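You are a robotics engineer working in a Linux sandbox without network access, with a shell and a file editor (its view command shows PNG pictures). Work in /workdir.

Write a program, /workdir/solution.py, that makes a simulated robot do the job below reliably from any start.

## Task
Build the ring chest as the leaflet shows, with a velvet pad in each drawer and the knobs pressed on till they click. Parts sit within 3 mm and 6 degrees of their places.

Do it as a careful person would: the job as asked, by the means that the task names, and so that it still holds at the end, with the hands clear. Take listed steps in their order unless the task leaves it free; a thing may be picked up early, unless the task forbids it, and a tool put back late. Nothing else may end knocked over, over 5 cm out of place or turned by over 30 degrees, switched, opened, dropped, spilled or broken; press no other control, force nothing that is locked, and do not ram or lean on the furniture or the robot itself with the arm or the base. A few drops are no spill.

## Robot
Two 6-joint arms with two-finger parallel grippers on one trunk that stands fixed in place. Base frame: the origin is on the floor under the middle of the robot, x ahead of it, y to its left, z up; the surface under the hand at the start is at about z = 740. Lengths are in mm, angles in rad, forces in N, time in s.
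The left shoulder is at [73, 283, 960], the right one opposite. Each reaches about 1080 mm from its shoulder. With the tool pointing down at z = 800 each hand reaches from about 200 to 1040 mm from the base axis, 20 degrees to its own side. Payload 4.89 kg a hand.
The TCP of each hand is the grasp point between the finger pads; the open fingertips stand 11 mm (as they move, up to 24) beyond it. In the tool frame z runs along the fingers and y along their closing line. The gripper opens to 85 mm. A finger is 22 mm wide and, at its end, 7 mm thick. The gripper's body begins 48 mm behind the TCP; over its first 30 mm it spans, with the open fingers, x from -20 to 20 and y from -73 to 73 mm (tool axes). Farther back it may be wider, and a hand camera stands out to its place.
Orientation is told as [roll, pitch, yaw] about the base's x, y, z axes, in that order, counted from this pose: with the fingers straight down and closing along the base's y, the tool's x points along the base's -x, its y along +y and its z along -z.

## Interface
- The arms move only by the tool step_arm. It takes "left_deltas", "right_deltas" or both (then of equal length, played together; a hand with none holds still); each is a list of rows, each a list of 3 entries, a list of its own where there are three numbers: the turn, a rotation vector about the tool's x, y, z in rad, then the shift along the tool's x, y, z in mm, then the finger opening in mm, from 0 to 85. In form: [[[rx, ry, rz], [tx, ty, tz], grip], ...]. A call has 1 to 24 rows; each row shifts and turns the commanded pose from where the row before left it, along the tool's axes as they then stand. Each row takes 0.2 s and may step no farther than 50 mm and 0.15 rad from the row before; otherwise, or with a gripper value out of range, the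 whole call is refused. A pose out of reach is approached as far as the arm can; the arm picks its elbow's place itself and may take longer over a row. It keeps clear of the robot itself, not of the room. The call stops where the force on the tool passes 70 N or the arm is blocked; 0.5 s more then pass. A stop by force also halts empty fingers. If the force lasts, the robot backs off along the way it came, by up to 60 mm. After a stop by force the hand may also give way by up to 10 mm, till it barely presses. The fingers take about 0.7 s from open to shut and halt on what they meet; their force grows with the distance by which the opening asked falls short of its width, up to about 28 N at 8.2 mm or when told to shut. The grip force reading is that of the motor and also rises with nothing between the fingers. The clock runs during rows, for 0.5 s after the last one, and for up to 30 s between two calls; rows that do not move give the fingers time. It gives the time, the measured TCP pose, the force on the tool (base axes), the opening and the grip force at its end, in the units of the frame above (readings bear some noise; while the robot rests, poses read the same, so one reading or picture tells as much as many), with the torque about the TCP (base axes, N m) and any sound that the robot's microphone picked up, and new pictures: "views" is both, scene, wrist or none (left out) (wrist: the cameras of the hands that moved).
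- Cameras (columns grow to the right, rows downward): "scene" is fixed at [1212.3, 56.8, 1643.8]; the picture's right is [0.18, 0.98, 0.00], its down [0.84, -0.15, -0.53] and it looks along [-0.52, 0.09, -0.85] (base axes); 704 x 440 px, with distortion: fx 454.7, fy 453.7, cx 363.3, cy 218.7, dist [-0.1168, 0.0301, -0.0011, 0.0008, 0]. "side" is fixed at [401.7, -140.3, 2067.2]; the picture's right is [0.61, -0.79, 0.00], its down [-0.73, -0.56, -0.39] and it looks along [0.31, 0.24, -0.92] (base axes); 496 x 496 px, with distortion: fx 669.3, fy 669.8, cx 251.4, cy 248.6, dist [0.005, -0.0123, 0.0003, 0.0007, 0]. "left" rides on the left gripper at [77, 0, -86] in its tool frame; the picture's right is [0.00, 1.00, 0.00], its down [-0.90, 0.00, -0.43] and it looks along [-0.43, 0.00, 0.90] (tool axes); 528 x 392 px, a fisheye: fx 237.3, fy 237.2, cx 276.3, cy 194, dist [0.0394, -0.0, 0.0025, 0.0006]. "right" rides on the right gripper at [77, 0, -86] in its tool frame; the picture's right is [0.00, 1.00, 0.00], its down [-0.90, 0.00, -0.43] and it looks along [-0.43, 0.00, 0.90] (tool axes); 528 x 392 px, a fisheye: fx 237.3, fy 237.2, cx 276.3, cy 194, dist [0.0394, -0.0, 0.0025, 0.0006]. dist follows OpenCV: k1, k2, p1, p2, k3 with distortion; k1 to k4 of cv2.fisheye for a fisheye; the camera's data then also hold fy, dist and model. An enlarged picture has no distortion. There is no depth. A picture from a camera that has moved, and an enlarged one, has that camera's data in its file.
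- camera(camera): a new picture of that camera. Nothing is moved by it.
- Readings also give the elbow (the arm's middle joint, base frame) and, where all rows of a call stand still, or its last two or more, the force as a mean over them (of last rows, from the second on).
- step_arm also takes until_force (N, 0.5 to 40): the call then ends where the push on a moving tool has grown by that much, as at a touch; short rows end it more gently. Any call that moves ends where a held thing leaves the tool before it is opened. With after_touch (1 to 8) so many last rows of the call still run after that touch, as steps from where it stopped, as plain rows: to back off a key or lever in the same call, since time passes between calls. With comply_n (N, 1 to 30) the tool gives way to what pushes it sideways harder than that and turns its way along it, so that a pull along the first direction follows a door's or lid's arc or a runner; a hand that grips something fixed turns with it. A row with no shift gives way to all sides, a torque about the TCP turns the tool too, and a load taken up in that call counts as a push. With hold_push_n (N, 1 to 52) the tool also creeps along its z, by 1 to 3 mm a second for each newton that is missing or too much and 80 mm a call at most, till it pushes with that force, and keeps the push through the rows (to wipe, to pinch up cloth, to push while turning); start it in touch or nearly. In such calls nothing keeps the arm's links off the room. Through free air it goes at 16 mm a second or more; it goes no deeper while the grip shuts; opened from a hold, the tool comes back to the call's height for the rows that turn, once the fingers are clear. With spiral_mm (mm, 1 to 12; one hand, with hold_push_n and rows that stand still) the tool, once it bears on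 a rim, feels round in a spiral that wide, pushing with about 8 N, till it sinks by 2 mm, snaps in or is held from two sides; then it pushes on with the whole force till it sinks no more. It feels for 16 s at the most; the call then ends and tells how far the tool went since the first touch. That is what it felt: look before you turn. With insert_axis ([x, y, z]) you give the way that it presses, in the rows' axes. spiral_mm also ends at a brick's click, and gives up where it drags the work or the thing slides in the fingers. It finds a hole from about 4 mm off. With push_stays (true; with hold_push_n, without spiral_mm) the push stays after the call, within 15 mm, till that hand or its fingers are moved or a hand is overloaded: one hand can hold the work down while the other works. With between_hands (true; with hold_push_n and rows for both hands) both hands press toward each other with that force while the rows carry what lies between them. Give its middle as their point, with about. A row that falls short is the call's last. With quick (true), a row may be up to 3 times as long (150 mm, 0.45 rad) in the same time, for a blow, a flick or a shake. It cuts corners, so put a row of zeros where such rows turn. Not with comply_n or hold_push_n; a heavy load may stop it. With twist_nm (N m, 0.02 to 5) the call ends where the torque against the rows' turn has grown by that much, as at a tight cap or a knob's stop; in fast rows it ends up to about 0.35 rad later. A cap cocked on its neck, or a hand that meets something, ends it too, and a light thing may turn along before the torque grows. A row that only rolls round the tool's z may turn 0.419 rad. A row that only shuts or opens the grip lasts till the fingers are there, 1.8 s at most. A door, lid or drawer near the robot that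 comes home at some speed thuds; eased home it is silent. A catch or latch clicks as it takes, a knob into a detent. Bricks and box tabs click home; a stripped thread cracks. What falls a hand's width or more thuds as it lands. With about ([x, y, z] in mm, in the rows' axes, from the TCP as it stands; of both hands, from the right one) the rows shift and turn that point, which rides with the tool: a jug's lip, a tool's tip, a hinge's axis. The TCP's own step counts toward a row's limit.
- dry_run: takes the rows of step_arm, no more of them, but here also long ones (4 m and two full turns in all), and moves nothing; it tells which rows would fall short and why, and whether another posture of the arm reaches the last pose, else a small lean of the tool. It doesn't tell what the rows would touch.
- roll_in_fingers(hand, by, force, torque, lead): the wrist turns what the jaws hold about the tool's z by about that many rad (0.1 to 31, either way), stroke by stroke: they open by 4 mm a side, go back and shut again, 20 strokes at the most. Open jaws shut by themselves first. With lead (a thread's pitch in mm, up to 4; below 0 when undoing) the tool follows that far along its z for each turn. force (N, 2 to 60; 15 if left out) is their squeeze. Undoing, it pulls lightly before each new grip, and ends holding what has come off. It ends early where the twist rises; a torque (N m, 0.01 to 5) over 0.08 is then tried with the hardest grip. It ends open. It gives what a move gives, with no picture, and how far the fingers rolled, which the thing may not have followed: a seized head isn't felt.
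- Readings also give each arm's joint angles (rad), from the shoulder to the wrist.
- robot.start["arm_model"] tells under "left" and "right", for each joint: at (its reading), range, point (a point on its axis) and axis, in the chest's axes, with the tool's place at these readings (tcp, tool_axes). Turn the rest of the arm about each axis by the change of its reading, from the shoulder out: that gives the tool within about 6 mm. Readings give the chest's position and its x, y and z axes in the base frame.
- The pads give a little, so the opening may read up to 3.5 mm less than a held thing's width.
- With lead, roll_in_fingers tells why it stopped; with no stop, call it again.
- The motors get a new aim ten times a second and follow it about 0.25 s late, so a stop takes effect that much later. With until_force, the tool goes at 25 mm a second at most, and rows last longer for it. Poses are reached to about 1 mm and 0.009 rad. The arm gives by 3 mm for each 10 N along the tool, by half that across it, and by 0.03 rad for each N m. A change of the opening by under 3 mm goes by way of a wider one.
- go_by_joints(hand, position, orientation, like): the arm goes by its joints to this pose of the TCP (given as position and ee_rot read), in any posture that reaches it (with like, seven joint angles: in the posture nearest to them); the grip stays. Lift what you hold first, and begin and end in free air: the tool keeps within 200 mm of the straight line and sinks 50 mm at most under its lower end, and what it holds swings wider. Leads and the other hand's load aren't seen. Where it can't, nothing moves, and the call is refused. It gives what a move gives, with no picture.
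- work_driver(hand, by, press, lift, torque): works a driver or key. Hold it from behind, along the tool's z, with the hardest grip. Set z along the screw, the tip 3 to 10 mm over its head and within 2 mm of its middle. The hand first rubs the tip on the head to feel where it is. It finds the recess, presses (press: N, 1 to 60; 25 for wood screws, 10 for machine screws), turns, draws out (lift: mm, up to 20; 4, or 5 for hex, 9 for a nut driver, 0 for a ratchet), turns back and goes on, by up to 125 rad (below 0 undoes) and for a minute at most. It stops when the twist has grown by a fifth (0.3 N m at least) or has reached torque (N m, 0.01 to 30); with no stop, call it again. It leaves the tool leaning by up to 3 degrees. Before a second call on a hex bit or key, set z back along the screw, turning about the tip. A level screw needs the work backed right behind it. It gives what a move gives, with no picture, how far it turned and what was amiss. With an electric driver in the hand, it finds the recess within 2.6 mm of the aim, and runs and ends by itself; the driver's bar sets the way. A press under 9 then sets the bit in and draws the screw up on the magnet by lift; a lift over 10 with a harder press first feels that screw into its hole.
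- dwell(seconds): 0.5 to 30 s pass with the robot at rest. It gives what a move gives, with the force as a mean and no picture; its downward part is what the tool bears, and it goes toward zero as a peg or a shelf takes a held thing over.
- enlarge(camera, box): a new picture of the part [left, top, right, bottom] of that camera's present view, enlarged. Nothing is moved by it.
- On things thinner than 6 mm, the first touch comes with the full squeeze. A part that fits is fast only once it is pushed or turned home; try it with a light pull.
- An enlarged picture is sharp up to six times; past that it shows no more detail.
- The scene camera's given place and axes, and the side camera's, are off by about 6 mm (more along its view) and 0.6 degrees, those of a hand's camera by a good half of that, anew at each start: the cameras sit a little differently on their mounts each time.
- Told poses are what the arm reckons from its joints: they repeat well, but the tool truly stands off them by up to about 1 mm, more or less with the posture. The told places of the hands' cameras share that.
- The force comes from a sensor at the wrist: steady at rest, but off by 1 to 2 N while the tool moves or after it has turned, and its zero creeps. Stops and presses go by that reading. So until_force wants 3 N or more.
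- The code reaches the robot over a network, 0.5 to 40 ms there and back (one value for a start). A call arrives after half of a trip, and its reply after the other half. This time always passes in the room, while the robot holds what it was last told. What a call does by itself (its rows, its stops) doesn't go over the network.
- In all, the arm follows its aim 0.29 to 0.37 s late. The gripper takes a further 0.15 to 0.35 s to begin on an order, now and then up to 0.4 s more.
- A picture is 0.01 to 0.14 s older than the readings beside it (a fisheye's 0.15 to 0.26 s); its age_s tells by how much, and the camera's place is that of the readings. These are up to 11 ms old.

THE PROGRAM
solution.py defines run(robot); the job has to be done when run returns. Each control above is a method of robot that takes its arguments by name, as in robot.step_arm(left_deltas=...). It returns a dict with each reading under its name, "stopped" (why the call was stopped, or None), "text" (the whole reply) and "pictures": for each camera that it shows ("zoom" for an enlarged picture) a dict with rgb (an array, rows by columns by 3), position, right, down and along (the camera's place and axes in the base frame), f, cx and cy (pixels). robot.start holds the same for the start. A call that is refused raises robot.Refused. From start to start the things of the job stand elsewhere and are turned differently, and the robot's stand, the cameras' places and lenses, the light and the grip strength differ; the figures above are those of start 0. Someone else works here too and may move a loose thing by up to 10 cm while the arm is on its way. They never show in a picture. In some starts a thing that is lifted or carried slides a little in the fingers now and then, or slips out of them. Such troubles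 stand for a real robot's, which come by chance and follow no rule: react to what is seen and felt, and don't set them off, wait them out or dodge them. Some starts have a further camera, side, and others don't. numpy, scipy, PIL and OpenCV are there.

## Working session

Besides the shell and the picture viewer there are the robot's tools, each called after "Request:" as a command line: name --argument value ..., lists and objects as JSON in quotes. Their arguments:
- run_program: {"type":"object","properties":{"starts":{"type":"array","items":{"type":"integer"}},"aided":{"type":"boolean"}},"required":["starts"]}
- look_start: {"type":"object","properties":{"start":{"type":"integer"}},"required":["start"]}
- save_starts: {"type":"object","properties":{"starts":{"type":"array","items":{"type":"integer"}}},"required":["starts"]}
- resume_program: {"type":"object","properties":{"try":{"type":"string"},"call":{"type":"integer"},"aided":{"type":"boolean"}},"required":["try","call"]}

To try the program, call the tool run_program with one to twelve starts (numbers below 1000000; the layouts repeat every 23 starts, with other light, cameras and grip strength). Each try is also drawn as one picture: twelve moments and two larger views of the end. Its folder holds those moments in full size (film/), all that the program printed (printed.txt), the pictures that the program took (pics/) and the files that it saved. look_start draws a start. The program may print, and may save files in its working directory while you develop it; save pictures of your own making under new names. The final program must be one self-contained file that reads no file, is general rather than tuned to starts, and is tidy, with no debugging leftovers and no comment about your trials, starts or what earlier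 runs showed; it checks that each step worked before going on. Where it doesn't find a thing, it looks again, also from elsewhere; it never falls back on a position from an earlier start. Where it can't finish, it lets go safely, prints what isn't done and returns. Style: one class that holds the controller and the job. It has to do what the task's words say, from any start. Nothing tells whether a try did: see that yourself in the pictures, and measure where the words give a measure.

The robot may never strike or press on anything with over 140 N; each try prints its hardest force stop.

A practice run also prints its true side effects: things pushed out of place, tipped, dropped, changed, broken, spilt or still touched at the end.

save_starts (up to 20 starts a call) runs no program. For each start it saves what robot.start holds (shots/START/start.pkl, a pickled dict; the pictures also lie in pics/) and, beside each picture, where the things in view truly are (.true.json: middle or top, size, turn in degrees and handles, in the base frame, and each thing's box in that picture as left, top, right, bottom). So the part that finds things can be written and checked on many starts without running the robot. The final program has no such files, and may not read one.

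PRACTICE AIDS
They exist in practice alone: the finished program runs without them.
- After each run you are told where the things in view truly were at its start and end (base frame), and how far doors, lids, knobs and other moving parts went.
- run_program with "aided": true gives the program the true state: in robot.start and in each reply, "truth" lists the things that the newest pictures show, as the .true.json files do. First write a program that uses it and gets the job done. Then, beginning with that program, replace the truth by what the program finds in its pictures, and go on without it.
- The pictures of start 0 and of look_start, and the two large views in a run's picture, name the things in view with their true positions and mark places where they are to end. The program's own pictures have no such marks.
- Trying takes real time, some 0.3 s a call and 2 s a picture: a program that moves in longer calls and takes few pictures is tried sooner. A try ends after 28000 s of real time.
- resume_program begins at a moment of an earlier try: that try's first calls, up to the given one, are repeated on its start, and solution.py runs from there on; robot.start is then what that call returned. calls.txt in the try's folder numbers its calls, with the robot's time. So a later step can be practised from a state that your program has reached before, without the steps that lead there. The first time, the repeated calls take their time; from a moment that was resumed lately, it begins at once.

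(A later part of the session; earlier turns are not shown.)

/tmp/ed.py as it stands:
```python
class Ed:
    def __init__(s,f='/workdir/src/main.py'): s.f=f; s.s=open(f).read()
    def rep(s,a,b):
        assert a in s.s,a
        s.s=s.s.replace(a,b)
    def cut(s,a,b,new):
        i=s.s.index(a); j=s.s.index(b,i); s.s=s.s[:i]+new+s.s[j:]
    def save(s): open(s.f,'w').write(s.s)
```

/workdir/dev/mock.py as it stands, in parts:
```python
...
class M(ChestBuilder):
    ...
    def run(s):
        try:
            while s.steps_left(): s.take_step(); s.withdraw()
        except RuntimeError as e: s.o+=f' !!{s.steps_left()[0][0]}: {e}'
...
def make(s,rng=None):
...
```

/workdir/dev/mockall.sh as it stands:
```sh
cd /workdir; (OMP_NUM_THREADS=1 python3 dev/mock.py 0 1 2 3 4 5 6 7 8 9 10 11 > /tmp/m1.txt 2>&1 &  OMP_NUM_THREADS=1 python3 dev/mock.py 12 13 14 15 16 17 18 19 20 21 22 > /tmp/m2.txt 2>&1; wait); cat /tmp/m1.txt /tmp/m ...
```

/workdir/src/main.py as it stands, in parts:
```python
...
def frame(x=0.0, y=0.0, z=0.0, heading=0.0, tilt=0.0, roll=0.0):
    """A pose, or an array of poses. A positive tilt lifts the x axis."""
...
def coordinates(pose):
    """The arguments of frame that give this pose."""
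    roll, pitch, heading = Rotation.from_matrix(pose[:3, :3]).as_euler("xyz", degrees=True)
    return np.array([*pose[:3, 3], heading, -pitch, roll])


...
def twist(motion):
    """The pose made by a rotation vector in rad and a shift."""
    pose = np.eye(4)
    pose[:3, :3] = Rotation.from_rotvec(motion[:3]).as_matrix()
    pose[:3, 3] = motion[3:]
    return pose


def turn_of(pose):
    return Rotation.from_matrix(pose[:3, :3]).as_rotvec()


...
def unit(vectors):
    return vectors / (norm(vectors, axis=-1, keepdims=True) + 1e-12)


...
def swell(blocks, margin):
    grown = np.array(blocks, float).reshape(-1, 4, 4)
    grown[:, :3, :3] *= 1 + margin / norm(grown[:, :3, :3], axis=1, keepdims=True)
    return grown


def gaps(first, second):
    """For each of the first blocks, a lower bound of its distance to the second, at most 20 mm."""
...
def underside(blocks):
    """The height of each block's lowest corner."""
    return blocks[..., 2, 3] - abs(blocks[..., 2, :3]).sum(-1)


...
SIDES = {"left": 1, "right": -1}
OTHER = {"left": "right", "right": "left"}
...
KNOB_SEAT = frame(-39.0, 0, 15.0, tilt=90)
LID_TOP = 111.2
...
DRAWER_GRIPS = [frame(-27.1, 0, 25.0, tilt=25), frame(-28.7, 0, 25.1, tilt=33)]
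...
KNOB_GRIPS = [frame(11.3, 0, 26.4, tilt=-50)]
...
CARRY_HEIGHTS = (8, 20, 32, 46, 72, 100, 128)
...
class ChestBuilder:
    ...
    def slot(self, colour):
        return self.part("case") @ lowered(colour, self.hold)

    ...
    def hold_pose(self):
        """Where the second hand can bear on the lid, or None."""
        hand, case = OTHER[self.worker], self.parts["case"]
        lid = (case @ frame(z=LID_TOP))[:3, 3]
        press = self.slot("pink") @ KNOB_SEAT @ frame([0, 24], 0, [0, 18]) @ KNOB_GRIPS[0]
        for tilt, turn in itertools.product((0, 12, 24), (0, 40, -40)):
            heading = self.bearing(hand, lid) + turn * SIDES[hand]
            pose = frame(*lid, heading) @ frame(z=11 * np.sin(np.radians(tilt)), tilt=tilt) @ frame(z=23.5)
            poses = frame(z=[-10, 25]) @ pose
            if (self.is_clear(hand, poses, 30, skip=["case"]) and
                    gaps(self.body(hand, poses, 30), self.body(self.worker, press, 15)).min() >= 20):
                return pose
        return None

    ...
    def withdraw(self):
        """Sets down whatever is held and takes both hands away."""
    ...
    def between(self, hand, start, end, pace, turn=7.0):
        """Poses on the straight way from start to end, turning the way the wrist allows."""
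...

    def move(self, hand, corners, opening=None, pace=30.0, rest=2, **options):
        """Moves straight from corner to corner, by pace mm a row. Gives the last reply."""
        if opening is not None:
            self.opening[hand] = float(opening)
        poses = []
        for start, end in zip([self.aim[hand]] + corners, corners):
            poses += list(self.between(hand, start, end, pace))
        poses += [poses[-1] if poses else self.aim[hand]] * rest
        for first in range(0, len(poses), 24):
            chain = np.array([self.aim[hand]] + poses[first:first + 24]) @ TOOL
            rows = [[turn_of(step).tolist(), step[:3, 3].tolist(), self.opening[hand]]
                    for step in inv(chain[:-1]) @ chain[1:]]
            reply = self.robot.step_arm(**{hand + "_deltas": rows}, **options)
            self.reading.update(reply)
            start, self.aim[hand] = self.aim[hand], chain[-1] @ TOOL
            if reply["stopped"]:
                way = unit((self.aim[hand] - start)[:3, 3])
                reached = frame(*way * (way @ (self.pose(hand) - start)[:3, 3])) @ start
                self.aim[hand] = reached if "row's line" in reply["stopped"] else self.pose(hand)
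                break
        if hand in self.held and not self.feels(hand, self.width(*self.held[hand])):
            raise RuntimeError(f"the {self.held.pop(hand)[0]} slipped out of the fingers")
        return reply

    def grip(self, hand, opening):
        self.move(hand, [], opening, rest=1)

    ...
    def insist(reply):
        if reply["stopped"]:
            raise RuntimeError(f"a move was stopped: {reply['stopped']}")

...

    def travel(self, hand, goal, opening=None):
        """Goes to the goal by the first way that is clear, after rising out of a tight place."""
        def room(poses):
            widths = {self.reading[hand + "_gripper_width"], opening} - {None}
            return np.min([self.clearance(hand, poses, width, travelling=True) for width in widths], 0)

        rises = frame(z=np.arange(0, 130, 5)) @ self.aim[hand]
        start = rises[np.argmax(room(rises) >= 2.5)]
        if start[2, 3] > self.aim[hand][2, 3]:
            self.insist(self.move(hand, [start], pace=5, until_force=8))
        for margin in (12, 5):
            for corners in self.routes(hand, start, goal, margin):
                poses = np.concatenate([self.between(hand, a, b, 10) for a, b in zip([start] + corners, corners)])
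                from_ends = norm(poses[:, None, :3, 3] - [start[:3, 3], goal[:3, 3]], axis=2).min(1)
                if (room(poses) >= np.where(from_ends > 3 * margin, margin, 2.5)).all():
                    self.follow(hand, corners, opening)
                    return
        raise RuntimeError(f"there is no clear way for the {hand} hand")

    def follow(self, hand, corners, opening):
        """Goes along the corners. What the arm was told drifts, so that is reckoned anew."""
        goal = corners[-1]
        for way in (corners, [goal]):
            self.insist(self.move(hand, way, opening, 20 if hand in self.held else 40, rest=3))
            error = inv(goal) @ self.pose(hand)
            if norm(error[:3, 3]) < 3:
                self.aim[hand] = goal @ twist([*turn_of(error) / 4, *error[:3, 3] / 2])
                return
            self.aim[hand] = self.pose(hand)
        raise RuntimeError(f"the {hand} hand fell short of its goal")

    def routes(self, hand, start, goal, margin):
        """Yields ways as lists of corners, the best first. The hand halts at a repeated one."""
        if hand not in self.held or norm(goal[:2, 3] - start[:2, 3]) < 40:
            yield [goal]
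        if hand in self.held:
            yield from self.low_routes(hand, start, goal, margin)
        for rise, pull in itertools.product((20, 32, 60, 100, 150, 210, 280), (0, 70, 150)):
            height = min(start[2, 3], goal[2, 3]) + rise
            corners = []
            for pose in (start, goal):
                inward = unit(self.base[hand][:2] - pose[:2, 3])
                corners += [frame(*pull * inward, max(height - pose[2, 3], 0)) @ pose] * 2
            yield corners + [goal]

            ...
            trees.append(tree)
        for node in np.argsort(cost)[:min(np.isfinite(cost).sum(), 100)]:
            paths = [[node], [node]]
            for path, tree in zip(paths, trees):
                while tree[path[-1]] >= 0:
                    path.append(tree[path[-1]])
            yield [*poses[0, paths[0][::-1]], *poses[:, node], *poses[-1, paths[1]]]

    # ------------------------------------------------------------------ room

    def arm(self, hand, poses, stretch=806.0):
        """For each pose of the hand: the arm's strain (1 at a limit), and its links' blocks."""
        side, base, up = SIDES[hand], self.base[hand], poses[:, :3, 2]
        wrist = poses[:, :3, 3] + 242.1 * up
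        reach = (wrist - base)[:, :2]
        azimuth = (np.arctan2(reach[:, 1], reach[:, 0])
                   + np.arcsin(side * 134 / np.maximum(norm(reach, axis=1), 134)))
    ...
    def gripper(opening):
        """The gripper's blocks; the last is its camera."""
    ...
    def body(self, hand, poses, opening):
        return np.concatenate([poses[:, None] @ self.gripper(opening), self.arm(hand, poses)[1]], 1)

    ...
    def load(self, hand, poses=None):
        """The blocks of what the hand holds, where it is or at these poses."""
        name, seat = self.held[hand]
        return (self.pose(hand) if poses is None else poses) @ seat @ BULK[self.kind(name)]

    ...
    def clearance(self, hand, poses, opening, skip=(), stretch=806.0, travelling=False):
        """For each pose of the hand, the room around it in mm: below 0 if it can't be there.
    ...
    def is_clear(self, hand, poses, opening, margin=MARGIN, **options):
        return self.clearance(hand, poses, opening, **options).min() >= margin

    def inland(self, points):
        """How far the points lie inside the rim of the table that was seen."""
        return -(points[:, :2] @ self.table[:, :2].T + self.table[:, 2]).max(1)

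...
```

```bash
cd /workdir && cat dev/ed.py; cat > /tmp/e.py <<'E'
import sys; sys.path.insert(0,'dev')
s=open('src/main.py').read()
a=s.index('    def travel(self, hand, goal, opening=None):'); b=s.index('    def follow(self')
s=s[:a]+'''    def travel(self, hand, goal, opening=None):
        """Goes to the goal by the first way that is clear, after rising out of a tight place."""
        def room(poses):
            widths = {self.reading[hand + "_gripper_width"], opening} - {None}
            return np.min([self.clearance(hand, poses, width, travelling=True) for width in widths], 0)

        def spare(poses):
            from_ends = norm(poses[:, None, :3, 3] - [start[:3, 3], goal[:3, 3]], axis=2).min(1)
            return room(poses) - np.clip(from_ends / 4, 2.5, margin)

        rises = frame(z=np.arange(0, 130, 5)) @ self.aim[hand]
        start = rises[np.argmax(room(rises) >= 2.5)]
        if start[2, 3] > self.aim[hand][2, 3]:
            self.insist(self.move(hand, [start], pace=5, until_force=8))
        for margin in (12, 5):
            for corners in self.routes(hand, start, goal, spare):
                if spare(self.path(hand, [start, *corners], 10)).min() >= 0:
                    self.follow(hand, corners, opening)
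                    return
        raise RuntimeError(f"there is no clear way for the {hand} hand")

'''+s[b:]
a=s.index('    def routes(self'); b=s.index('    # ------------------------------------------------------------------ room')
s=s[:a]+'''    def routes(self, hand, start, goal, spare):
        """Yields ways as lists of corners, the best first. The hand halts at a repeated one."""
        if hand not in self.held or norm(goal[:2, 3] - start[:2, 3]) < 40:
            yield [goal]
        if hand in self.held:
            yield from self.low_route(hand, start, goal, spare)
        for rise, pull in itertools.product((20, 32, 60, 100, 150, 210, 280), (0, 70, 150)):
            height = min(start[2, 3], goal[2, 3]) + rise
            corners = []
            for pose in (start, goal):
                inward = unit(self.base[hand][:2] - pose[:2, 3])
                corners += [frame(*pull * inward, max(height - pose[2, 3], 0)) @ pose] * 2
            yield corners + [goal]

    def low_route(self, hand, start, goal, spare):
        """Yields a way on which a load would not fall far, nor off the table, if there is one.

        It goes from node to node of a grid, and is turned at one of them. spare(poses) tells
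        how much more room there is than is needed.
        """
        turns = np.array([start, *self.between(hand, start, goal, np.inf, 30)])
        loads = self.load(hand, turns[:, None])
        places = np.c_[loads[:, 0, :2, 3], underside(loads).min(1) - self.level[hand]]
        ends = places[[0, -1]]
        spots = np.vstack([ends[:, :2], self.spots(20, 25)])
        nodes = np.vstack([ends, [(*spot, z) for z in CARRY_HEIGHTS for spot in spots]])
        poses = frame(*np.moveaxis(nodes - places[:, None], 2, 0)) @ turns[:, None]
        room = np.array([spare(each) for each in poses])
        risk = 1 + nodes[:, 2] / 12 + 3 * (self.inland(nodes) < 70) + np.maximum(8 - room, 0) / 4
        risk[room < 0] = np.inf
        links = KDTree(nodes).sparse_distance_matrix(KDTree(nodes), 46, output_type="coo_matrix")
        for _ in range(40):
            stops = self.cheapest(links, risk)
            if not stops:
                return
            hops = [(a, b) for a, b in zip(stops, stops[1:])
                    if spare(self.between(hand, poses[a], poses[b], 10)).min() < 0]
            if not hops:
                yield [poses[stop] for stop in stops]
                return
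            for hop in hops:
                risk[min(hop, key=lambda stop: (stop[1] < len(ends), room[stop]))] = np.inf

    @staticmethod
    def cheapest(links, risk):
        """The least risky way from node 0 in the first turn to node 1 in the last: (turn, node)s."""
        cost, trees = 50 * risk.max(0), []
        for end, rate in enumerate(risk[[0, -1]]):
            graph = links.copy()
            graph.data = (links.data + 1) * (rate[links.row] + rate[links.col]) / 2
            costs, tree = dijkstra(graph, indices=end, return_predecessors=True)
            cost += costs
            trees.append(tree)
        if np.isinf(cost.min()):
            return []
        stops = [(turn, cost.argmin()) for turn in range(len(risk))]
        for tree in trees[::-1]:
            while tree[stops[-1][1]] >= 0:
                stops.append((stops[-1][0], tree[stops[-1][1]]))
            stops.reverse()
        return stops

'''+s[b:]
s=s.replace('''    def move(self, hand, corners, opening=None, pace=30.0, rest=2, **options):
        """Moves straight from corner to corner, by pace mm a row. Gives the last reply."""
        if opening is not None:
            self.opening[hand] = float(opening)
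        poses = []
        for start, end in zip([self.aim[hand]] + corners, corners):
            poses += list(self.between(hand, start, end, pace))
        poses += [poses[-1] if poses else self.aim[hand]] * rest
''','''    def path(self, hand, corners, pace):
        """Poses from corner to corner, pace mm apart at the most."""
        legs = [self.between(hand, a, b, pace) for a, b in zip(corners, corners[1:])]
        return np.concatenate([corners[:1], *legs])

    def move(self, hand, corners, opening=None, pace=30.0, rest=2, **options):
        """Moves straight from corner to corner, by pace mm a row. Gives the last reply."""
        if opening is not None:
            self.opening[hand] = float(opening)
        poses = list(self.path(hand, [self.aim[hand], *corners], pace))
        poses = poses[1:] + poses[-1:] * rest
''')
open('src/main.py','w').write(s)
E
python3 /tmp/e.py; sh dev/mockall.sh
```

```text
class Ed:
    def __init__(s,f='/workdir/src/main.py'): s.f=f; s.s=open(f).read()
    def rep(s,a,b):
        assert a in s.s,a
        s.s=s.s.replace(a,b)
    def cut(s,a,b,new):
        i=s.s.index(a); j=s.s.index(b,i); s.s=s.s[:i]+new+s.s[j:]
    def save(s): open(s.f,'w').write(s.s)
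0 13s 188c 1941r  pL(441) cL->[820. 180. -75.](41) gL(284) pL(450) cL(130) pR->[920. -90. -45.](49) pL(763) pL(255 h33) kL(352) kL(495 h34) kL(166 h86)
1 13s 175c 1838r  pL(363) cL->[900.  40. -45.](118) gL(184) pL(791) cL(411) pL(696) pL(356 h47) kL(166) kL(146 h35) kL(279 h73)
2 18s 201c 2056r  pL(178) cL->[720.   0. -75.](328 ^32x206) gL(206) pL(357) cL(257) pR->[ 710. -240.  101.] pL(731) pL(444 h33) kL(269) kL(148 h39) kR->[ 950.  -90. -126.](86) kL(472 h72)
3 12s 188c 1910r  pL(333) cL->[800. 180. -30.](53) gL(129) pL(692) cL(238) pR->[920. -60.   2.] pL(697) pL(275 h32) kL(323) kL(254 h41) kL(427 h83)
4 17s 189c 1953r  pL(470) cL->[840. 160. -30.](101) gL(295 ^46x201) pL(791) cL(376 ^46x87) pR->[ 860. -180.  -46.](136) pL(641) pL(168 h32) kL(325) kL(259 h32) kL(485 h75)
5 16s 127c 1205r  pL(189) cL->[800. -60. -15.](146) gL(128) pL->[ 980.   60. -167.] pL(293) cL(411) pR->[ 770. -270.  -28.](151) pL(617) pL(360 h34) !!the pink drawer in the case: there is no clear way for the left hand
6 12s 188c 1930r  pL(353) cL->[900.  60. -60.] gL(129) pR->[ 890. -150.  -27.] pL(818) cL(331) pR(545 ^72x91) pL(194 h32) kL(295) kL(276 h41) kL(423 h75)
7 13s 182c 1919r  pL(387) cL->[860. 140. -75.](110) gL(252) pL(189) cL(175) pL(560) pL(228 h34) kL(179) kL(461 h34) kL(550 h78)
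8 10s 171c 1800r  pL(372) gL(112) pL(496) cL(314) pL(691) pL(260 h35) kL(290) kL(379 h34) kL(380 h81)
9 11s 174c 1822r  pL(534) cL->[880. 100. -45.](65) gL(254) pL(225) cL(136) pL(552) pL(188 h34) kL(273) kL(152 h46) kL(571 h73)
10 17s 181c 1937r  pL(236) gL(327 ^20x49) pL(714) cL(504) pR->[ 710. -240.  -52.](266) pL(699) pL(452 h42) kL(240) kL(135 h42) kL(331 h78)
11 15s 190c 1988r  pL(311) cR->[880.   0. -75.] gL(403 ^32x91) pL(681) cL(309) pR->[ 860. -150.  121.](72) pL(592) pL(315 h34) kL(181) kL(139 h41) kL(349 h80)
12 11s 192c 2043r  pL(328) cL->[840. 200. -75.] gL(154) pL(726) cL(193) pR->[ 710. -240.   82.] pL(645) pL(183 h34) kL(390) kL(558 h40) kL(702 h80)
13 14s 134c 1355r  pL(560) cL->[800.  40. -15.] gL(259 ^32x141) pR->[ 860. -150.  -28.](155) pL(924) cL(516) pR->[ 860. -180.  -14.](91) pL(856) pL(343 h34) !!the pink drawer in the case: there is no clear way for the left hand
14 13s 176c 1864r  pL(489) cL->[920.  60. -75.](257) gL(427) pL(249) cL(377) pL(754) pL(331 h33) kL(126) kL(327 h34) kL(229 h80)
15 9s 110c 1116r  pL(333) cL->[800.   0. -15.](105) gL(331 ^46x275) pL(352) cL(150) pL(738) pL(348 h34) !!the pink drawer in the case: there is no clear way for the left hand
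16 14s 181c 1914r  pL(478) cL->[840. 160. -60.](77) gL(223) pL(761) cL(191) pR(506) pL(196 h32) kL(296) kL(364 h41) kL(563 h75)
17 15s 181c 1933r  pL(505) cR->[860. -80. -45.](71) gL(262) pR(709) cL(283) pL(762) pL(474 h34) kL(120) kL(171 h46) kL(309 h73)
18 11s 201c 2003r  pL(338) cL->[860. 120. -30.] gL(249) pL(333) cL(189) pR->[ 860. -120.  -78.] pL(649) pL(322 h32) kL(300) kL(408 h41) kR->[ 920. -120. -126.] kL(481 h75)
19 14s 181c 1880r  pL(592) cL->[860. 120. -60.](143) gL(210) pL(682) cL(356) pL(654) pL(214 h32) kL(167) kL(164 h31) kL(375 h86)
20 7s 107c 1069r  pL(131) cR->[ 840. -180.  -30.] gL(306 ^32x186) pR(308) cL(464) pR(487) pL(275 h49) !!the pink drawer in the case: there is no clear way for the left hand
21 12s 190c 1923r  pL(217) cL->[820.  60. -45.] gL(212) pL(667) cL(289) pR->[ 860. -180.  -19.](44) pL(651) pL(205 h34) kL(258) kL(306 h34) kL(327 h73)
22 14s 201c 2117r  pL(311) cL->[840. 160. -75.] gL(137) pL(607) cL(165) pR->[ 800. -180.   82.] pL(752) pL(281 h34) kL(253) kL(520 h34) kR->[ 920. -150. -121.](56) kL(601 h78)
```

```bash
cd /workdir && cat > /tmp/dbg.py <<'E'
import sys,traceback; sys.path[:0]=['src','dev']
from mock import *
import mock
class D(M):
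    def travel(s,hand,goal,opening=None):
        try: super().travel(hand,goal,opening)
        except RuntimeError:
            print([f.name for f in traceback.extract_stack()[-4:]],list(s.held),coordinates(s.aim[hand]),coordinates(goal),opening,s.reading[hand+'_gripper_width'])
            for w in (opening,s.reading[hand+'_gripper_width']):
              if w: print([ '%.1f'%v for v in s.clearance(hand,np.array([s.aim[hand],goal]),w,travelling=True)])
            print(coordinates(s.aim[OTHER[hand]]))
            raise
mock.M=D
main.print=lambda *a:None
for s in map(int,sys.argv[1:]):
    b=make(s); b.withdraw(); b.run(); print(b.o)
E
OMP_NUM_THREADS=1 python3 /tmp/dbg.py 5 20
```

```text
['take_step', 'shelve_drawer', 'push_home', 'travel'] [] [688. -30. 854. -15.  25.   0.] [681. -28. 844. -15.  30.  -0.] 26 68.0
['-1.4', '20.0']
['-1.4', '20.0']
[800. -60. 873.  26.  -0.   0.]
 pL(189) cL->[800. -60. -15.](146) gL(128) pL->[ 980.   60. -167.] pL(293) cL(411) pR->[ 770. -270.  -28.](151) pL(617) pL(360 h34) !!the pink drawer in the case: there is no clear way for the left hand
['take_step', 'shelve_drawer', 'push_home', 'travel'] [] [ 739. -122.  854.  -30.   25.    0.] [ 733. -118.  844.  -30.   30.   -0.] 26 68.0
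['0.2', '20.0']
['0.2', '20.0']
[ 840. -180.  873.   17.   -0.    0.]
 pL(131) cR->[ 840. -180.  -30.] gL(306 ^32x186) pR(308) cL(464) pR(487) pL(275 h49) !!the pink drawer in the case: there is no clear way for the left hand
```

```bash
cd /workdir && cat > /tmp/e.py <<'E'
import sys; sys.path.insert(0,'dev')
from ed import Ed
e=Ed()
e.rep('''if spare(self.path(hand, [start, *corners], 10)).min() >= 0:''','''if spare(self.path(hand, [start, *corners], 10)[1:]).min() >= 0:''')
e.rep('''        press = self.slot("pink") @ KNOB_SEAT @ frame([0, 24], 0, [0, 18]) @ KNOB_GRIPS[0]
''','''        work = self.body(self.worker, self.slot("pink") @ WORK, 15)
''')
e.rep('''            if (self.is_clear(hand, poses, 30, skip=["case"]) and
                    gaps(self.body(hand, poses, 30), self.body(self.worker, press, 15)).min() >= 20):
''','''            if (self.is_clear(hand, poses, 30, skip=["case"])
                    and gaps(self.body(hand, poses, 30), work).min() >= 20):
''')
e.rep('''            poses = np.concatenate([slot @ frame([-95, -30]) @ DRAWER_GRIPS[0],
                                    slot @ KNOB_SEAT @ frame([0, 24], 0, [0, 18]) @ KNOB_GRIPS[0]])
            if not self.is_clear(self.worker, poses, 58, margin, skip=["case"], stretch=800 - margin):
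''','''            if not self.is_clear(self.worker, slot @ WORK, 58, margin, skip=["case"], stretch=800 - margin):
''')
e.rep('''GRIPS = {
    "case"''','''WORK = np.concatenate([frame([-95, -33]) @ DRAWER_GRIPS[0],
                       KNOB_SEAT @ frame([0, 24], 0, [0, 18]) @ KNOB_GRIPS[0]])
GRIPS = {
    "case"''')
e.rep("frame(*-50 * inward) @ frame(z=15) @ self.aim[hand]","frame(*-50 * inward) @ frame(z=6) @ self.aim[hand]")
e.save()
E
python3 /tmp/e.py; sh dev/mockall.sh
```

```text
0 14s 188c 1941r  pL(441) cL->[820. 180. -75.](41) gL(284) pL(450) cL(130) pR->[920. -90. -45.](49) pL(763) pL(255 h33) kL(352) kL(495 h34) kL(166 h86)
1 13s 177c 1846r  pL(363) cL->[900.  40. -75.](118) gL(147) pL(791) cL(367) pL(696) pL(319 h33) kL(214) kL(149 h41) kL(323 h78)
2 18s 201c 2050r  pL(178) cL->[720.   0. -75.](328 ^32x206) gL(206) pL(357) cL(257) pR->[ 710. -240.  101.] pL(731) pL(444 h33) kL(269) kL(148 h39) kR->[ 950.  -90. -126.](86) kL(472 h72)
3 13s 192c 2008r  pL(333) cL->[820. 140. -75.](98) gL(159) pL(689) cL(245) pR->[920. -60.   2.] pL(745) pL(217 h33) kL(203) kL(372 h34) kL(528 h80)
4 19s 191c 1979r  pL(470) cL->[760. 120. -60.](179) gL(319 ^32x88) pL(766) cL(379) pR->[ 860. -180.  -46.](136) pL(654) pL(175 h35) kL(348) kL(287 h32) kL(576 h75)
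5 44s 235c 2399r  pL(189) cL->[860.  80. -60.] gL(168) pR->[ 770. -270.  -28.](151) pL(804) cL(177) cL->[820. 120. -75.](57) pR->[950.  90. -32.](76) pL(387) pL(170 h34) kL(577) kR->[ 860. -210. -129.](46) kL(576 h40) kR->[ 860. -240. -130.](183) kL(638 h78)
6 12s 190c 1935r  pL(353) cL->[860.  60. -75.](63) gL(132) pR->[ 890. -150.  -27.] pL(890) cL(322) pR(562) pL(173 h34) kL(369) kL(347 h41) kL(422 h78)
7 13s 182c 1922r  pL(387) cL->[840. 140. -75.](114) gL(263) pL(187) cL(155) pL(520) pL(223 h34) kL(207) kL(466 h34) kL(562 h78)
8 12s 180c 1872r  pL(372) cL->[740. 140. -60.](64) gL(114) pL(496) cL(298) pL(724) pL(263 h35) kL(227) kL(318 h41) kL(509 h75)
9 11s 179c 1890r  pL(534) cL->[920.  20. -75.](155) gL(348) pL(225) cL(237) pL(506) pL(203 h33) kL(216) kL(206 h41) kL(525 h80)
10 15s 201c 2064r  pL(236) cR->[840. -40. -75.](158) gL(148) pL(705) cL(336) pR->[ 830. -210.  -52.](101) pL(722) pL(313 h33) kL(229) kL(178 h34) kR->[ 860. -150. -114.](87) kL(423 h78)
11 13s 190c 1988r  pL(311) cR->[880.   0. -75.] gL(403 ^32x91) pL(681) cL(309) pR->[ 860. -150.  121.](72) pL(592) pL(315 h34) kL(181) kL(139 h41) kL(349 h80)
12 12s 189c 1967r  pL(328) cL->[840. 160. -75.](68) gL(144) pL(714) cL(203) pR->[ 710. -240.   82.] pL(690) pL(211 h34) kL(304) kL(518 h40) kL(618 h78)
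13 18s 203c 2072r  pL(560) cL->[800.  20. -75.] gL(134) pL->[ 920.   90. -163.](134) pL(379) cL(400) pR->[ 860. -180.  -14.](91) pL(891) pL(307 h33) kL(454) kL(366 h41) kL(180 h72)
14 12s 177c 1861r  pL(489) cL->[900.  60. -75.](262) gL(444) pL(249) cL(347) pL(865) pL(346 h50) kL(228) kL(149 h34) kL(213 h80)
15 9s 14c 145r  pL(333) !!the green drawer in the case: there is no room for the next move
16 13s 181c 1914r  pL(478) cL->[840. 160. -60.](77) gL(223) pL(761) cL(191) pR(506) pL(196 h32) kL(296) kL(364 h41) kL(563 h75)
17 15s 182c 1951r  pL(505) cR->[820. -80. -75.](46) gL(245) pR(760) cL(262) pL(779) pL(439 h33) kL(179) kL(172 h39) kL(281 h72)
18 11s 203c 2041r  pL(338) cL->[860. 100. -60.] gL(203) pL(337) cL(196) pR->[ 860. -120.  -78.] pL(632) pL(313 h32) kL(371) kL(454 h41) kR->[ 920. -120. -126.] kL(500 h78)
19 13s 181c 1880r  pL(592) cL->[860. 120. -60.](143) gL(210) pL(682) cL(356) pL(654) pL(214 h32) kL(167) kL(164 h31) kL(375 h86)
20 13s 13c 119r  pL(131) !!the green drawer in the case: there is no room for the next move
21 12s 191c 1932r  pL(217) cL->[800.  60. -60.] gL(197) pL(593) cL(286) pR->[ 860. -180.  -19.](44) pL(522 ^72x111) pL(182 h35) kL(268) kL(325 h41) kL(314 h75)
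22 14s 201c 2117r  pL(311) cL->[840. 160. -75.] gL(137) pL(607) cL(165) pR->[ 800. -180.   82.] pL(752) pL(281 h34) kL(253) kL(520 h34) kR->[ 920. -150. -121.](56) kL(601 h78)
```

```bash
cd /workdir && sed -i 's/gaps(self.body(hand, poses, 30), work).min() >= 20/gaps(self.body(hand, poses, 30), work).min() >= 13/' src/main.py; sh dev/mockall.sh
```

```text
0 12s 188c 1941r  pL(441) cL->[820. 180. -75.](41) gL(284) pL(450) cL(130) pR->[920. -90. -45.](49) pL(763) pL(255 h33) kL(352) kL(495 h34) kL(166 h86)
1 12s 176c 1831r  pL(363) cL->[900.  40. -60.](118) gL(166) pL(791) cL(387) pL(696) pL(326 h35) kL(195) kL(151 h31) kL(268 h80)
2 16s 201c 2056r  pL(178) cL->[720.   0. -75.](328 ^32x206) gL(206) pL(357) cL(257) pR->[ 710. -240.  101.] pL(731) pL(444 h33) kL(269) kL(148 h39) kR->[ 950.  -90. -126.](86) kL(472 h72)
3 11s 191c 1950r  pL(333) cL->[800. 160. -45.](73) gL(133) pL(684) cL(236) pR->[920. -60.   2.] pL(684) pL(262 h34) kL(283) kL(259 h34) kL(431 h81)
4 18s 199c 2049r  pL(470) cL->[780. 140. -45.](151) gL(357 ^46x199) pL(783) cL(429 ^46x141) pR->[ 860. -180.  -46.](136) pL(681) pL(178 h34) kL(149) kL(425 h57) kR->[ 890.   30. -114.](43) kL(481 h73)
5 44s 235c 2399r  pL(189) cL->[860.  80. -60.] gL(168) pR->[ 770. -270.  -28.](151) pL(804) cL(177) cL->[820. 120. -75.](57) pR->[950.  90. -32.](76) pL(387) pL(170 h34) kL(577) kR->[ 860. -210. -129.](46) kL(576 h40) kR->[ 860. -240. -130.](183) kL(638 h78)
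6 10s 188c 1930r  pL(353) cL->[900.  60. -60.] gL(129) pR->[ 890. -150.  -27.] pL(818) cL(331) pR(545 ^72x91) pL(194 h32) kL(295) kL(276 h41) kL(423 h75)
7 11s 182c 1922r  pL(387) cL->[840. 140. -75.](114) gL(263) pL(187) cL(155) pL(520) pL(223 h34) kL(207) kL(466 h34) kL(562 h78)
8 6s 116c 1164r  pL(372) cL->[780. 140. -45.](40) gL(123) pL(507) cL(286) pL(840) pL(280 h34) kL !!the knob on the green drawer: there is no clear way for the left hand
9 9s 177c 1836r  pL(534) cL->[900.  60. -60.](110) gL(291) pL(225) cL(182) pL(537) pL(181 h35) kL(238) kL(171 h41) kL(559 h75)
10 14s 181c 1937r  pL(236) gL(327 ^20x49) pL(714) cL(504) pR->[ 710. -240.  -52.](266) pL(699) pL(452 h42) kL(240) kL(135 h42) kL(331 h78)
11 12s 190c 1988r  pL(311) cR->[880.   0. -75.] gL(403 ^32x91) pL(681) cL(309) pR->[ 860. -150.  121.](72) pL(592) pL(315 h34) kL(181) kL(139 h41) kL(349 h80)
12 11s 189c 1967r  pL(328) cL->[840. 160. -75.](68) gL(144) pL(714) cL(203) pR->[ 710. -240.   82.] pL(690) pL(211 h34) kL(304) kL(518 h40) kL(618 h78)
13 5s 47c 465r  pL(560) cL->[820.  40. -60.] gL(129) pL !!the pad in the cream drawer: there is no clear way for the left hand
14 11s 177c 1861r  pL(489) cL->[900.  60. -75.](262) gL(444) pL(249) cL(347) pL(865) pL(346 h50) kL(228) kL(149 h34) kL(213 h80)
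15 9s 14c 145r  pL(333) !!the green drawer in the case: there is no room for the next move
16 13s 181c 1914r  pL(478) cL->[840. 160. -60.](77) gL(223) pL(761) cL(191) pR(506) pL(196 h32) kL(296) kL(364 h41) kL(563 h75)
17 13s 182c 1942r  pL(505) cR->[840. -80. -60.](56) gL(251) pR(719) cL(276) pL(763) pL(451 h35) kL(158) kL(206 h32) kL(294 h75)
18 11s 203c 2041r  pL(338) cL->[860. 100. -60.] gL(203) pL(337) cL(196) pR->[ 860. -120.  -78.] pL(632) pL(313 h32) kL(371) kL(454 h41) kR->[ 920. -120. -126.] kL(500 h78)
19 13s 181c 1880r  pL(592) cL->[860. 120. -60.](143) gL(210) pL(682) cL(356) pL(654) pL(214 h32) kL(167) kL(164 h31) kL(375 h86)
20 12s 188c 1961r  pL(131) cR->[ 820. -220.  -75.](72) gL(290 ^32x196) pR(308) cL(486) pR(489) pL(353 h50) kL(121) kL(161 h41) kR->[ 770. -300. -130.](126) kL(345 h78)
21 11s 202c 2025r  pL(217) cL->[820.  40. -60.] gL(222) pR->[830. -90. 145.] pL(688) cL(307) pR->[ 860. -180.  -19.](44) pL(610) pL(167 h35) kL(251) kL(301 h41) kL(309 h75)
22 12s 201c 2117r  pL(311) cL->[840. 160. -75.] gL(137) pL(607) cL(165) pR->[ 800. -180.   82.] pL(752) pL(281 h34) kL(253) kL(520 h34) kR->[ 920. -150. -121.](56) kL(601 h78)
```

```bash
cd /workdir && OMP_NUM_THREADS=1 python3 /tmp/dbg.py 8 13
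```

```text
['fetch', 'pick', 'pick', 'travel'] [] [703. 217. 870. -45.  25.  -0.] [863. 214. 811. 128. -50.   0.] 26 85.0
['20.0', '13.3']
['20.0', '1.8']
[ 600. -540. 1030.   -0.   -0.   -0.]
 pL(372) cL->[780. 140. -45.](40) gL(123) pL(507) cL(286) pL(840) pL(280 h34) kL !!the knob on the green drawer: there is no clear way for the left hand
['shift', 'pick', 'pick', 'travel'] [] [ 600.  540. 1030.    0.   -0.    0.] [894. -55. 830.  17.  38.   0.] 29 85.0
['20.0', '10.0']
['20.0', '-3.2']
[ 600. -540. 1030.   -0.   -0.    0.]
 pL(560) cL->[820.  40. -60.] gL(129) pL !!the pad in the cream drawer: there is no clear way for the left hand
```

```bash
cd /workdir && cat > /tmp/e.py <<'E'
import sys; sys.path.insert(0,'dev')
from ed import Ed
e=Ed()
e.cut('    def travel(self, hand, goal, opening=None):','    def routes(self','''    def travel(self, hand, goal, opening=None):
        """Sets the fingers, and goes to the goal by the first way that is clear."""
        def spare(poses):
            from_ends = norm(poses[:, None, :3, 3] - [start[:3, 3], goal[:3, 3]], axis=2).min(1)
            room = self.clearance(hand, poses, self.gape(hand), travelling=True)
            return room - np.clip(from_ends / 5, 2.5, margin)

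        self.come_free(hand, opening or self.gape(hand))
        if opening and opening != self.opening[hand]:
            self.grip(hand, opening)
        start = self.aim[hand]
        for margin in (12, 4):
            for corners in self.routes(hand, start, goal, spare):
                if spare(self.path(hand, [start, *corners], 10)[1:]).min() >= 0:
                    self.follow(hand, corners)
                    return
        raise RuntimeError(f"there is no clear way for the {hand} hand")

    def come_free(self, hand, opening):
        """Lifts the hand out of a tight place, till its fingers have room to go to this opening."""
        poses = frame(z=np.arange(0, 130, 5)) @ self.aim[hand]
        room = [self.clearance(hand, poses, width, travelling=True) for width in (self.gape(hand), opening)]
        first = np.argmax(np.min(room, 0) >= 2.5)
        if first:
            self.insist(self.move(hand, [poses[first]], pace=5, until_force=8))

    def follow(self, hand, corners):
        """Goes along the corners. What the arm was told drifts, so that is reckoned anew."""
        goal = corners[-1]
        for way in (corners, [goal]):
            self.insist(self.move(hand, way, pace=20 if hand in self.held else 40, rest=3))
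            error = inv(goal) @ self.pose(hand)
            if norm(error[:3, 3]) < 3:
                self.aim[hand] = goal @ twist([*turn_of(error) / 4, *error[:3, 3] / 2])
                return
            self.aim[hand] = self.pose(hand)
        raise RuntimeError(f"the {hand} hand fell short of its goal")

''')
e.rep('''    def bearing(self, hand, point):''','''    def gape(self, hand):
        return self.reading[hand + "_gripper_width"]

    def bearing(self, hand, point):''')
e.rep('''least < self.reading[hand + "_gripper_width"] < width + 2''','''least < self.gape(hand) < width + 2''')
e.rep('''self.gripper(self.reading[hand + "_gripper_width"])''','''self.gripper(self.gape(hand))''')
e.rep('''    def move(self, hand, corners, opening=None, pace=30.0, rest=2, **options):
        """Moves straight from corner to corner, by pace mm a row. Gives the last reply."""
        if opening is not None:
            self.opening[hand] = float(opening)
''','''    def move(self, hand, corners, pace=30.0, rest=2, **options):
        """Moves straight from corner to corner, by pace mm a row. Gives the last reply."""
''')
e.rep('''        self.move(hand, [], opening, rest=1)
''','''        self.opening[hand] = float(opening)
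        self.move(hand, [], rest=1)
''')
e.rep("gaps(self.body(hand, poses, 30), work).min() >= 13","gaps(self.body(hand, poses, 30), work).min() >= 8")
e.rep("arm = swell(self.body(OTHER[hand], self.aim[OTHER[hand]][None], 30), 10)","arm = swell(self.body(OTHER[hand], self.aim[OTHER[hand]][None], 30), 4)")
e.save()
E
python3 /tmp/e.py; grep -n "self.move(" src/main.py | grep -v "pace=\|rest=\|\])$\|\]))$" ; sh dev/mockall.sh
```

```text
0 13s 221c 1968r  pL(441) cL->[820. 180. -75.](41) gL(284) pL(444) cL(130) pR->[920. -90. -45.](49) pL(763) pL(261 h33) kL(352) kL(495 h34) kL(180 h80)
1 11s 207c 1846r  pL(366) cL->[900.  40. -60.](118) gL(166) pL(791) cL(387) pL(623) pL(326 h35) kL(174) kL(151 h31) kL(284 h78)
2 15s 237c 2091r  pL(178) cL->[720.   0. -75.](362 ^32x177) gL(206) pL(345) cL(257) pR->[ 710. -240.  101.] pL(731) pL(451 h33) kL(234) kL(148 h39) kR->[ 950.  -90. -126.](86) kL(472 h72)
3 11s 226c 1978r  pL(333) cL->[800. 160. -45.](73) gL(133) pL(684) cL(236) pR->[920. -60.   2.] pL(689) pL(262 h34) kL(279) kL(259 h34) kL(431 h81)
4 16s 225c 1979r  pL(470) cL->[820. 140. -45.](127) gL(299 ^46x144) pL(750) cL(388 ^46x59) pR->[ 860. -180.  -46.](136) pL(633) pL(169 h34) kL(389) kL(208 h34) kL(437 h81)
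5 42s 274c 2415r  pL(189) cL->[860.  80. -45.] gL(143) pR->[ 770. -270.  -28.](151) pL(693) cL(195) cL->[820. 120. -75.](57) pR->[950.  90. -32.](76) pL(387) pL(170 h34) kL(577) kR->[ 860. -210. -129.](46) kL(576 h40) kR->[ 860. -240. -130.](183) kL(638 h78)
6 10s 223c 1960r  pL(353) cL->[900.  60. -60.] gL(129) pR->[ 890. -150.  -27.] pL(818) cL(331) pR(522) pL(194 h32) kL(295) kL(276 h41) kL(399 h78)
7 10s 215c 1955r  pL(389) cL->[840. 140. -75.](114) gL(263) pL(187) cL(155) pL(579) pL(224 h33) kL(207) kL(466 h34) kL(562 h78)
8 10s 211c 1886r  pL(372) cL->[800. 140. -45.](40) gL(123) pL(533 ^72x101) cL(266) pL(756) pL(283 h34) kL(349) kL(272 h34) kL(461 h81)
9 9s 207c 1854r  pL(535) cL->[880. 100. -45.](65) gL(254) pL(225) cL(136) pL(552) pL(188 h34) kL(277) kL(163 h34) kL(571 h73)
10 14s 216c 1976r  pL(236) gL(327 ^20x49) pL(714) cL(514) pR->[ 710. -240.  -52.](262) pL(683) pL(452 h42) kL(240) kL(135 h42) kL(331 h78)
11 13s 224c 2007r  pL(311) cR->[880.   0. -75.] gL(403 ^32x91) pL(681) cL(309) pR->[ 860. -150.  121.](72) pL(579) pL(315 h34) kL(181) kL(139 h41) kL(349 h80)
12 11s 224c 1996r  pL(338) cL->[840. 160. -75.](68) gL(144) pL(714) cL(203) pR->[ 710. -240.   82.] pL(690) pL(211 h34) kL(304) kL(518 h40) kL(618 h78)
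13 16s 237c 2088r  pL(564) cL->[820.  40. -60.] gL(129) pL->[950.  60. -73.](234 ^100x207) pL(476) cL(387) pR->[ 860. -180.  -14.](91) pL(800) pL(303 h35) kL(396) kL(296 h41) kL(167 h75)
14 11s 210c 1890r  pL(483) cL->[900.  60. -75.](262) gL(445) pL(249) cL(354) pL(865) pL(346 h50) kL(228) kL(149 h34) kL(213 h80)
15 9s 16c 147r  pL(340) !!the green drawer in the case: there is no room for the next move
16 12s 214c 1945r  pL(478) cL->[840. 160. -60.](77) gL(223) pL(761) cL(191) pR(506) pL(196 h32) kL(296) kL(364 h41) kL(541 h78)
17 13s 215c 1974r  pL(505) cR->[840. -80. -60.](56) gL(251) pR(695) cL(276) pL(774) pL(451 h35) kL(158) kL(206 h32) kL(294 h75)
18 10s 238c 2069r  pL(338) cL->[860. 100. -45.] gL(228) pL(298) cL(198) pR->[ 860. -120.  -78.] pL(724) pL(327 h34) kL(347) kL(457 h34) kR->[ 920. -120. -126.] kL(479 h73)
19 11s 213c 1906r  pL(592) cL->[860. 120. -60.](143) gL(207) pL(691) cL(356) pL(573) pL(214 h32) kL(167) kL(165 h31) kL(375 h86)
20 9s 223c 2005r  pL(122) cR->[ 820. -220.  -75.](72) gL(290 ^32x196) pR(308) cL(503) pR(472) pL(353 h50) kL(126) kL(161 h41) kR->[ 770. -300. -130.](126) kL(355 h72)
21 10s 226c 1943r  pL(217) cL->[820.  60. -45.] gL(212) pL(665) cL(289) pR->[ 860. -180.  -19.](44) pL(651) pL(205 h34) kL(248) kL(306 h34) kL(327 h73)
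22 12s 238c 2148r  pL(308) cL->[840. 160. -75.] gL(137) pL(607) cL(165) pR->[ 800. -180.   82.] pL(752) pL(282 h33) kL(237) kL(520 h34) kR->[ 920. -150. -121.](56) kL(601 h78)
```

```bash
cd /workdir && cat > /tmp/dbg2.py <<'E'
import sys; sys.path[:0]=['src','dev']
from mock import *
b=make(15); b.worker='left'
for site in [(800,0,-15),(800,-60,-15),(840,-180,-30),(820,60,-45),(860,100,-60)]:
  b.parts={'case':frame(site[0],site[1],740,site[2])}; case=b.parts['case']; hand='right'
  lid = (case @ frame(z=LID_TOP))[:3, 3]
  print(site)
  for tilt in (0,12,24,36):
    o=''
    for turn in (0,40,-40,80,-80):
        heading = b.bearing(hand, lid) + turn * SIDES[hand]
        pose = frame(*lid, heading) @ frame(z=11 * np.sin(np.radians(tilt)), tilt=tilt) @ frame(z=23.5)
        poses = frame(z=[-10, 25]) @ pose
        g=[gaps(b.body(hand,poses,30),b.body('left',b.slot('pink')@w[None],15)) for w in WORK]
        o+=f' | {turn} {b.clearance(hand,poses,30,skip=["case"]).min():.0f} '+','.join('%.0f'%x.min() for x in g)+f' b{g[1].argmin()%13}'
    print('  ',tilt,o)
E
python3 /tmp/dbg2.py
```

```text
(800, 0, -15)
   0  | 0 20 20,-22,20,20 b10 | 40 20 9,-33,-15,-6 b8 | -40 20 20,-22,12,20 b10 | 80 20 20,-22,12,20 b10 | -80 20 20,-22,13,20 b10
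   12  | 0 20 13,-20,3,14 b10 | 40 20 -18,-52,-27,-25 b10 | -40 20 20,-20,11,20 b6 | 80 20 -14,-65,-3,-5 b10 | -80 20 20,5,20,20 b5
   24  | 0 20 17,-33,-12,8 b6 | 40 20 -44,-73,-46,-39 b11 | -40 20 20,-11,11,20 b6 | 80 20 -60,-87,-48,-49 b11 | -80 20 20,15,20,20 b5
   36  | 0 20 2,-31,-18,-8 b6 | 40 20 -62,-97,-64,-62 b11 | -40 20 20,-2,17,20 b6 | 80 20 -87,-110,-88,-84 b10 | -80 20 20,20,20,20 b0
(800, -60, -15)
   0  | 0 20 20,-28,20,20 b10 | 40 20 10,-34,-14,-5 b8 | -40 20 20,-28,11,20 b10 | 80 20 20,-28,19,20 b10 | -80 20 20,-28,12,20 b10
   12  | 0 20 0,-29,1,6 b10 | 40 20 -25,-61,-32,-26 b10 | -40 20 20,-22,9,20 b6 | 80 20 -17,-65,-5,-7 b11 | -80 20 20,3,20,20 b5
   24  | 0 20 8,-31,-12,2 b6 | 40 20 -56,-82,-58,-50 b11 | -40 20 20,-13,9,19 b6 | 80 20 -61,-87,-50,-51 b11 | -80 20 20,12,20,20 b5
   36  | 0 20 2,-33,-18,-9 b6 | 40 20 -72,-103,-76,-73 b11 | -40 20 20,-5,14,16 b6 | 80 20 -74,-109,-73,-73 b10 | -80 20 20,20,20,20 b0
(840, -180, -30)
   0  | 0 20 20,-16,20,20 b10 | 40 20 9,-32,-15,-6 b8 | -40 20 20,-19,12,20 b6 | 80 20 20,-16,8,20 b10 | -80 20 20,-16,14,20 b10
   12  | 0 20 20,-21,3,17 b6 | 40 20 -16,-47,-24,-21 b8 | -40 20 20,-19,12,20 b6 | 80 20 -15,-63,-6,-7 b10 | -80 20 20,7,20,20 b5
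   24  | 0 20 17,-33,-12,8 b6 | 40 20 -35,-65,-37,-35 b11 | -40 20 20,-8,12,20 b6 | 80 20 -60,-88,-48,-49 b11 | -80 20 20,17,20,20 b5
   36  | 0 20 3,-30,-18,-7 b6 | 40 20 -54,-93,-56,-54 b11 | -40 20 20,-0,19,20 b5 | 80 20 -93,-109,-87,-85 b10 | -80 20 20,20,20,20 b0
(820, 60, -45)
   0  | 0 -1 20,-21,10,20 b6 | 40 -1 20,2,19,20 b8 | -40 -1 20,-14,11,20 b6 | 80 -1 10,-39,-14,-5 b8 | -80 -1 20,-7,20,20 b7
   12  | 0 20 20,-24,7,20 b6 | 40 20 20,-13,6,5 b6 | -40 20 20,2,20,20 b5 | 80 20 -15,-48,-31,-26 b8 | -80 20 20,17,20,20 b7
   24  | 0 20 20,-16,7,18 b6 | 40 20 14,-30,-11,-2 b6 | -40 20 20,9,20,20 b5 | 80 20 -26,-63,-39,-35 b8 | -80 20 20,20,20,20 b0
   36  | 0 20 20,-7,10,11 b6 | 40 20 2,-34,-17,-9 b6 | -40 20 20,18,20,20 b5 | 80 20 -56,-106,-47,-47 b11 | -80 20 20,20,20,20 b0
(860, 100, -60)
   0  | 0 -1 20,-19,12,20 b6 | 40 -1 20,-6,14,20 b6 | -40 -1 20,-1,20,20 b6 | 80 -1 9,-29,-13,-6 b8 | -80 -1 20,-6,20,20 b7
   12  | 0 -1 20,-16,13,20 b6 | 40 -1 20,-26,2,16 b6 | -40 -1 20,12,20,20 b5 | 80 -1 -8,-47,-20,-11 b8 | -80 -1 20,20,20,20 b7
   24  | 0 20 20,-1,14,20 b6 | 40 20 18,-35,-12,8 b6 | -40 20 20,20,20,20 b0 | 80 -1 -8,-49,-32,-34 b8 | -80 -1 20,20,20,20 b0
   36  | 0 20 20,2,20,20 b5 | 40 20 11,-27,-14,-0 b6 | -40 20 20,20,20,20 b0 | 80 -1 -40,-82,-42,-37 b12 | -80 -1 20,20,20,20 b0
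```

```bash
cd /workdir && sed -i 's/itertools.product((0, 12, 24), (0, 40, -40))/itertools.product((0, 12, 24), (0, -40, -80, 40))/; s/work).min() >= 8/work).min() >= 10/' src/main.py; sh dev/mockall.sh
```

```text
0 13s 221c 1968r  pL(441) cL->[820. 180. -75.](41) gL(284) pL(444) cL(130) pR->[920. -90. -45.](49) pL(763) pL(261 h33) kL(352) kL(495 h34) kL(180 h80)
1 11s 213c 1893r  pL(366) cL->[780. 100. -15.](134) gL(307) pL(730) cL(464) pL(739) pL(267 h32) kL(238) kL(241 h61) kL(211 h92)
2 13s 234c 2100r  pL(178) cL->[800. -80. -30.](360 ^46x243) gL(332) pL(345) cL(379) pR->[ 710. -240.  101.] pL(797) pL(573 h32) kL(174) kL(230 h41) kR->[ 950.  -90. -126.](86) kL(444 h75)
3 11s 226c 1978r  pL(333) cL->[800. 160. -45.](73) gL(133) pL(684) cL(236) pR->[920. -60.   2.] pL(689) pL(262 h34) kL(279) kL(259 h34) kL(431 h81)
4 16s 225c 1979r  pL(470) cL->[820. 140. -45.](127) gL(299 ^46x144) pL(750) cL(388 ^46x59) pR->[ 860. -180.  -46.](136) pL(633) pL(169 h34) kL(389) kL(208 h34) kL(437 h81)
5 20s 273c 2404r  pL(189) cL->[800. -60. -15.](146) gL(128) pL->[ 980.   60. -167.] pL(277) cL(411) pR->[ 770. -270.  -28.](151) pL(601) pL(360 h34) kR->[ 830. -240. -131.] kL(287) kR->[ 830. -210. -129.](79) kL(287 h61) kR->[ 830. -240. -130.](201) kL(356 h80)
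6 10s 223c 1960r  pL(353) cL->[900.  60. -60.] gL(129) pR->[ 890. -150.  -27.] pL(818) cL(331) pR(522) pL(194 h32) kL(295) kL(276 h41) kL(399 h78)
7 11s 215c 1955r  pL(389) cL->[840. 140. -75.](114) gL(263) pL(187) cL(155) pL(579) pL(224 h33) kL(207) kL(466 h34) kL(562 h78)
8 10s 211c 1886r  pL(372) cL->[800. 140. -45.](40) gL(123) pL(533 ^72x101) cL(266) pL(756) pL(283 h34) kL(349) kL(272 h34) kL(461 h81)
9 10s 210c 1864r  pL(535) cL->[900.  60. -60.](110) gL(291) pL(225) cL(182) pL(537) pL(181 h35) kL(238) kL(171 h41) kL(531 h78)
10 15s 216c 2012r  pL(236) gL(327 ^20x49) pL(714) cL(514) pR->[ 710. -240.  -52.](262) pL(683) pL(452 h42) kL(240) kL(135 h42) kL(331 h78)
11 13s 224c 2007r  pL(311) cR->[880.   0. -75.] gL(403 ^32x91) pL(681) cL(309) pR->[ 860. -150.  121.](72) pL(579) pL(315 h34) kL(181) kL(139 h41) kL(349 h80)
12 11s 224c 1996r  pL(338) cL->[840. 160. -75.](68) gL(144) pL(714) cL(203) pR->[ 710. -240.   82.] pL(690) pL(211 h34) kL(304) kL(518 h40) kL(618 h78)
13 17s 238c 2106r  pL(564) cL->[800.  40. -30.] gL(224 ^32x129) pL->[950.  30. -73.](212 ^100x202) pL(507) cL(461) pR->[ 860. -180.  -14.](91) pL(821) pL(277 h46) kL(342) kL(251 h41) kL(198 h78)
14 11s 210c 1890r  pL(483) cL->[900.  60. -75.](262) gL(445) pL(249) cL(354) pL(865) pL(346 h50) kL(228) kL(149 h34) kL(213 h80)
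15 12s 240c 2157r  pL(340) cL->[800.   0. -15.](105) gL(333 ^46x284) pL(352) cL(150) pL(738) pL(348 h34) kL(256) kR->[ 830.  -90. -120.] kL(284 h58) kR->[ 980.  -30. -126.](65) kL(496 h72)
16 12s 214c 1945r  pL(478) cL->[840. 160. -60.](77) gL(223) pL(761) cL(191) pR(506) pL(196 h32) kL(296) kL(364 h41) kL(541 h78)
17 14s 214c 1977r  pL(505) cR->[860. -80. -45.](71) gL(262) pR(685) cL(283) pL(773) pL(474 h34) kL(120) kL(182 h34) kL(309 h73)
18 10s 239c 2073r  pL(338) cL->[860. 100. -60.] gL(203) pL(298) cL(196) pR->[ 860. -120.  -78.] pL(721) pL(313 h32) kL(371) kL(454 h41) kR->[ 920. -120. -126.] kL(500 h78)
19 11s 213c 1906r  pL(592) cL->[860. 120. -60.](143) gL(207) pL(691) cL(356) pL(573) pL(214 h32) kL(167) kL(165 h31) kL(375 h86)
20 9s 224c 1993r  pL(122) cR->[ 840. -180.  -30.] gL(305 ^32x181) pR(308) cL(463) pR(472) pL(275 h49) kL(117) kL(155 h32) kR->[ 800. -270. -130.](91) kL(301 h75)
21 10s 225c 1943r  pL(217) cL->[820.  60. -30.] gL(230) pL(662) cL(318) pR->[ 860. -180.  -19.](44) pL(632) pL(248 h32) kL(227) kL(349 h41) kL(332 h78)
22 13s 238c 2148r  pL(308) cL->[840. 160. -75.] gL(137) pL(607) cL(165) pR->[ 800. -180.   82.] pL(752) pL(282 h33) kL(237) kL(520 h34) kR->[ 920. -150. -121.](56) kL(601 h78)
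```

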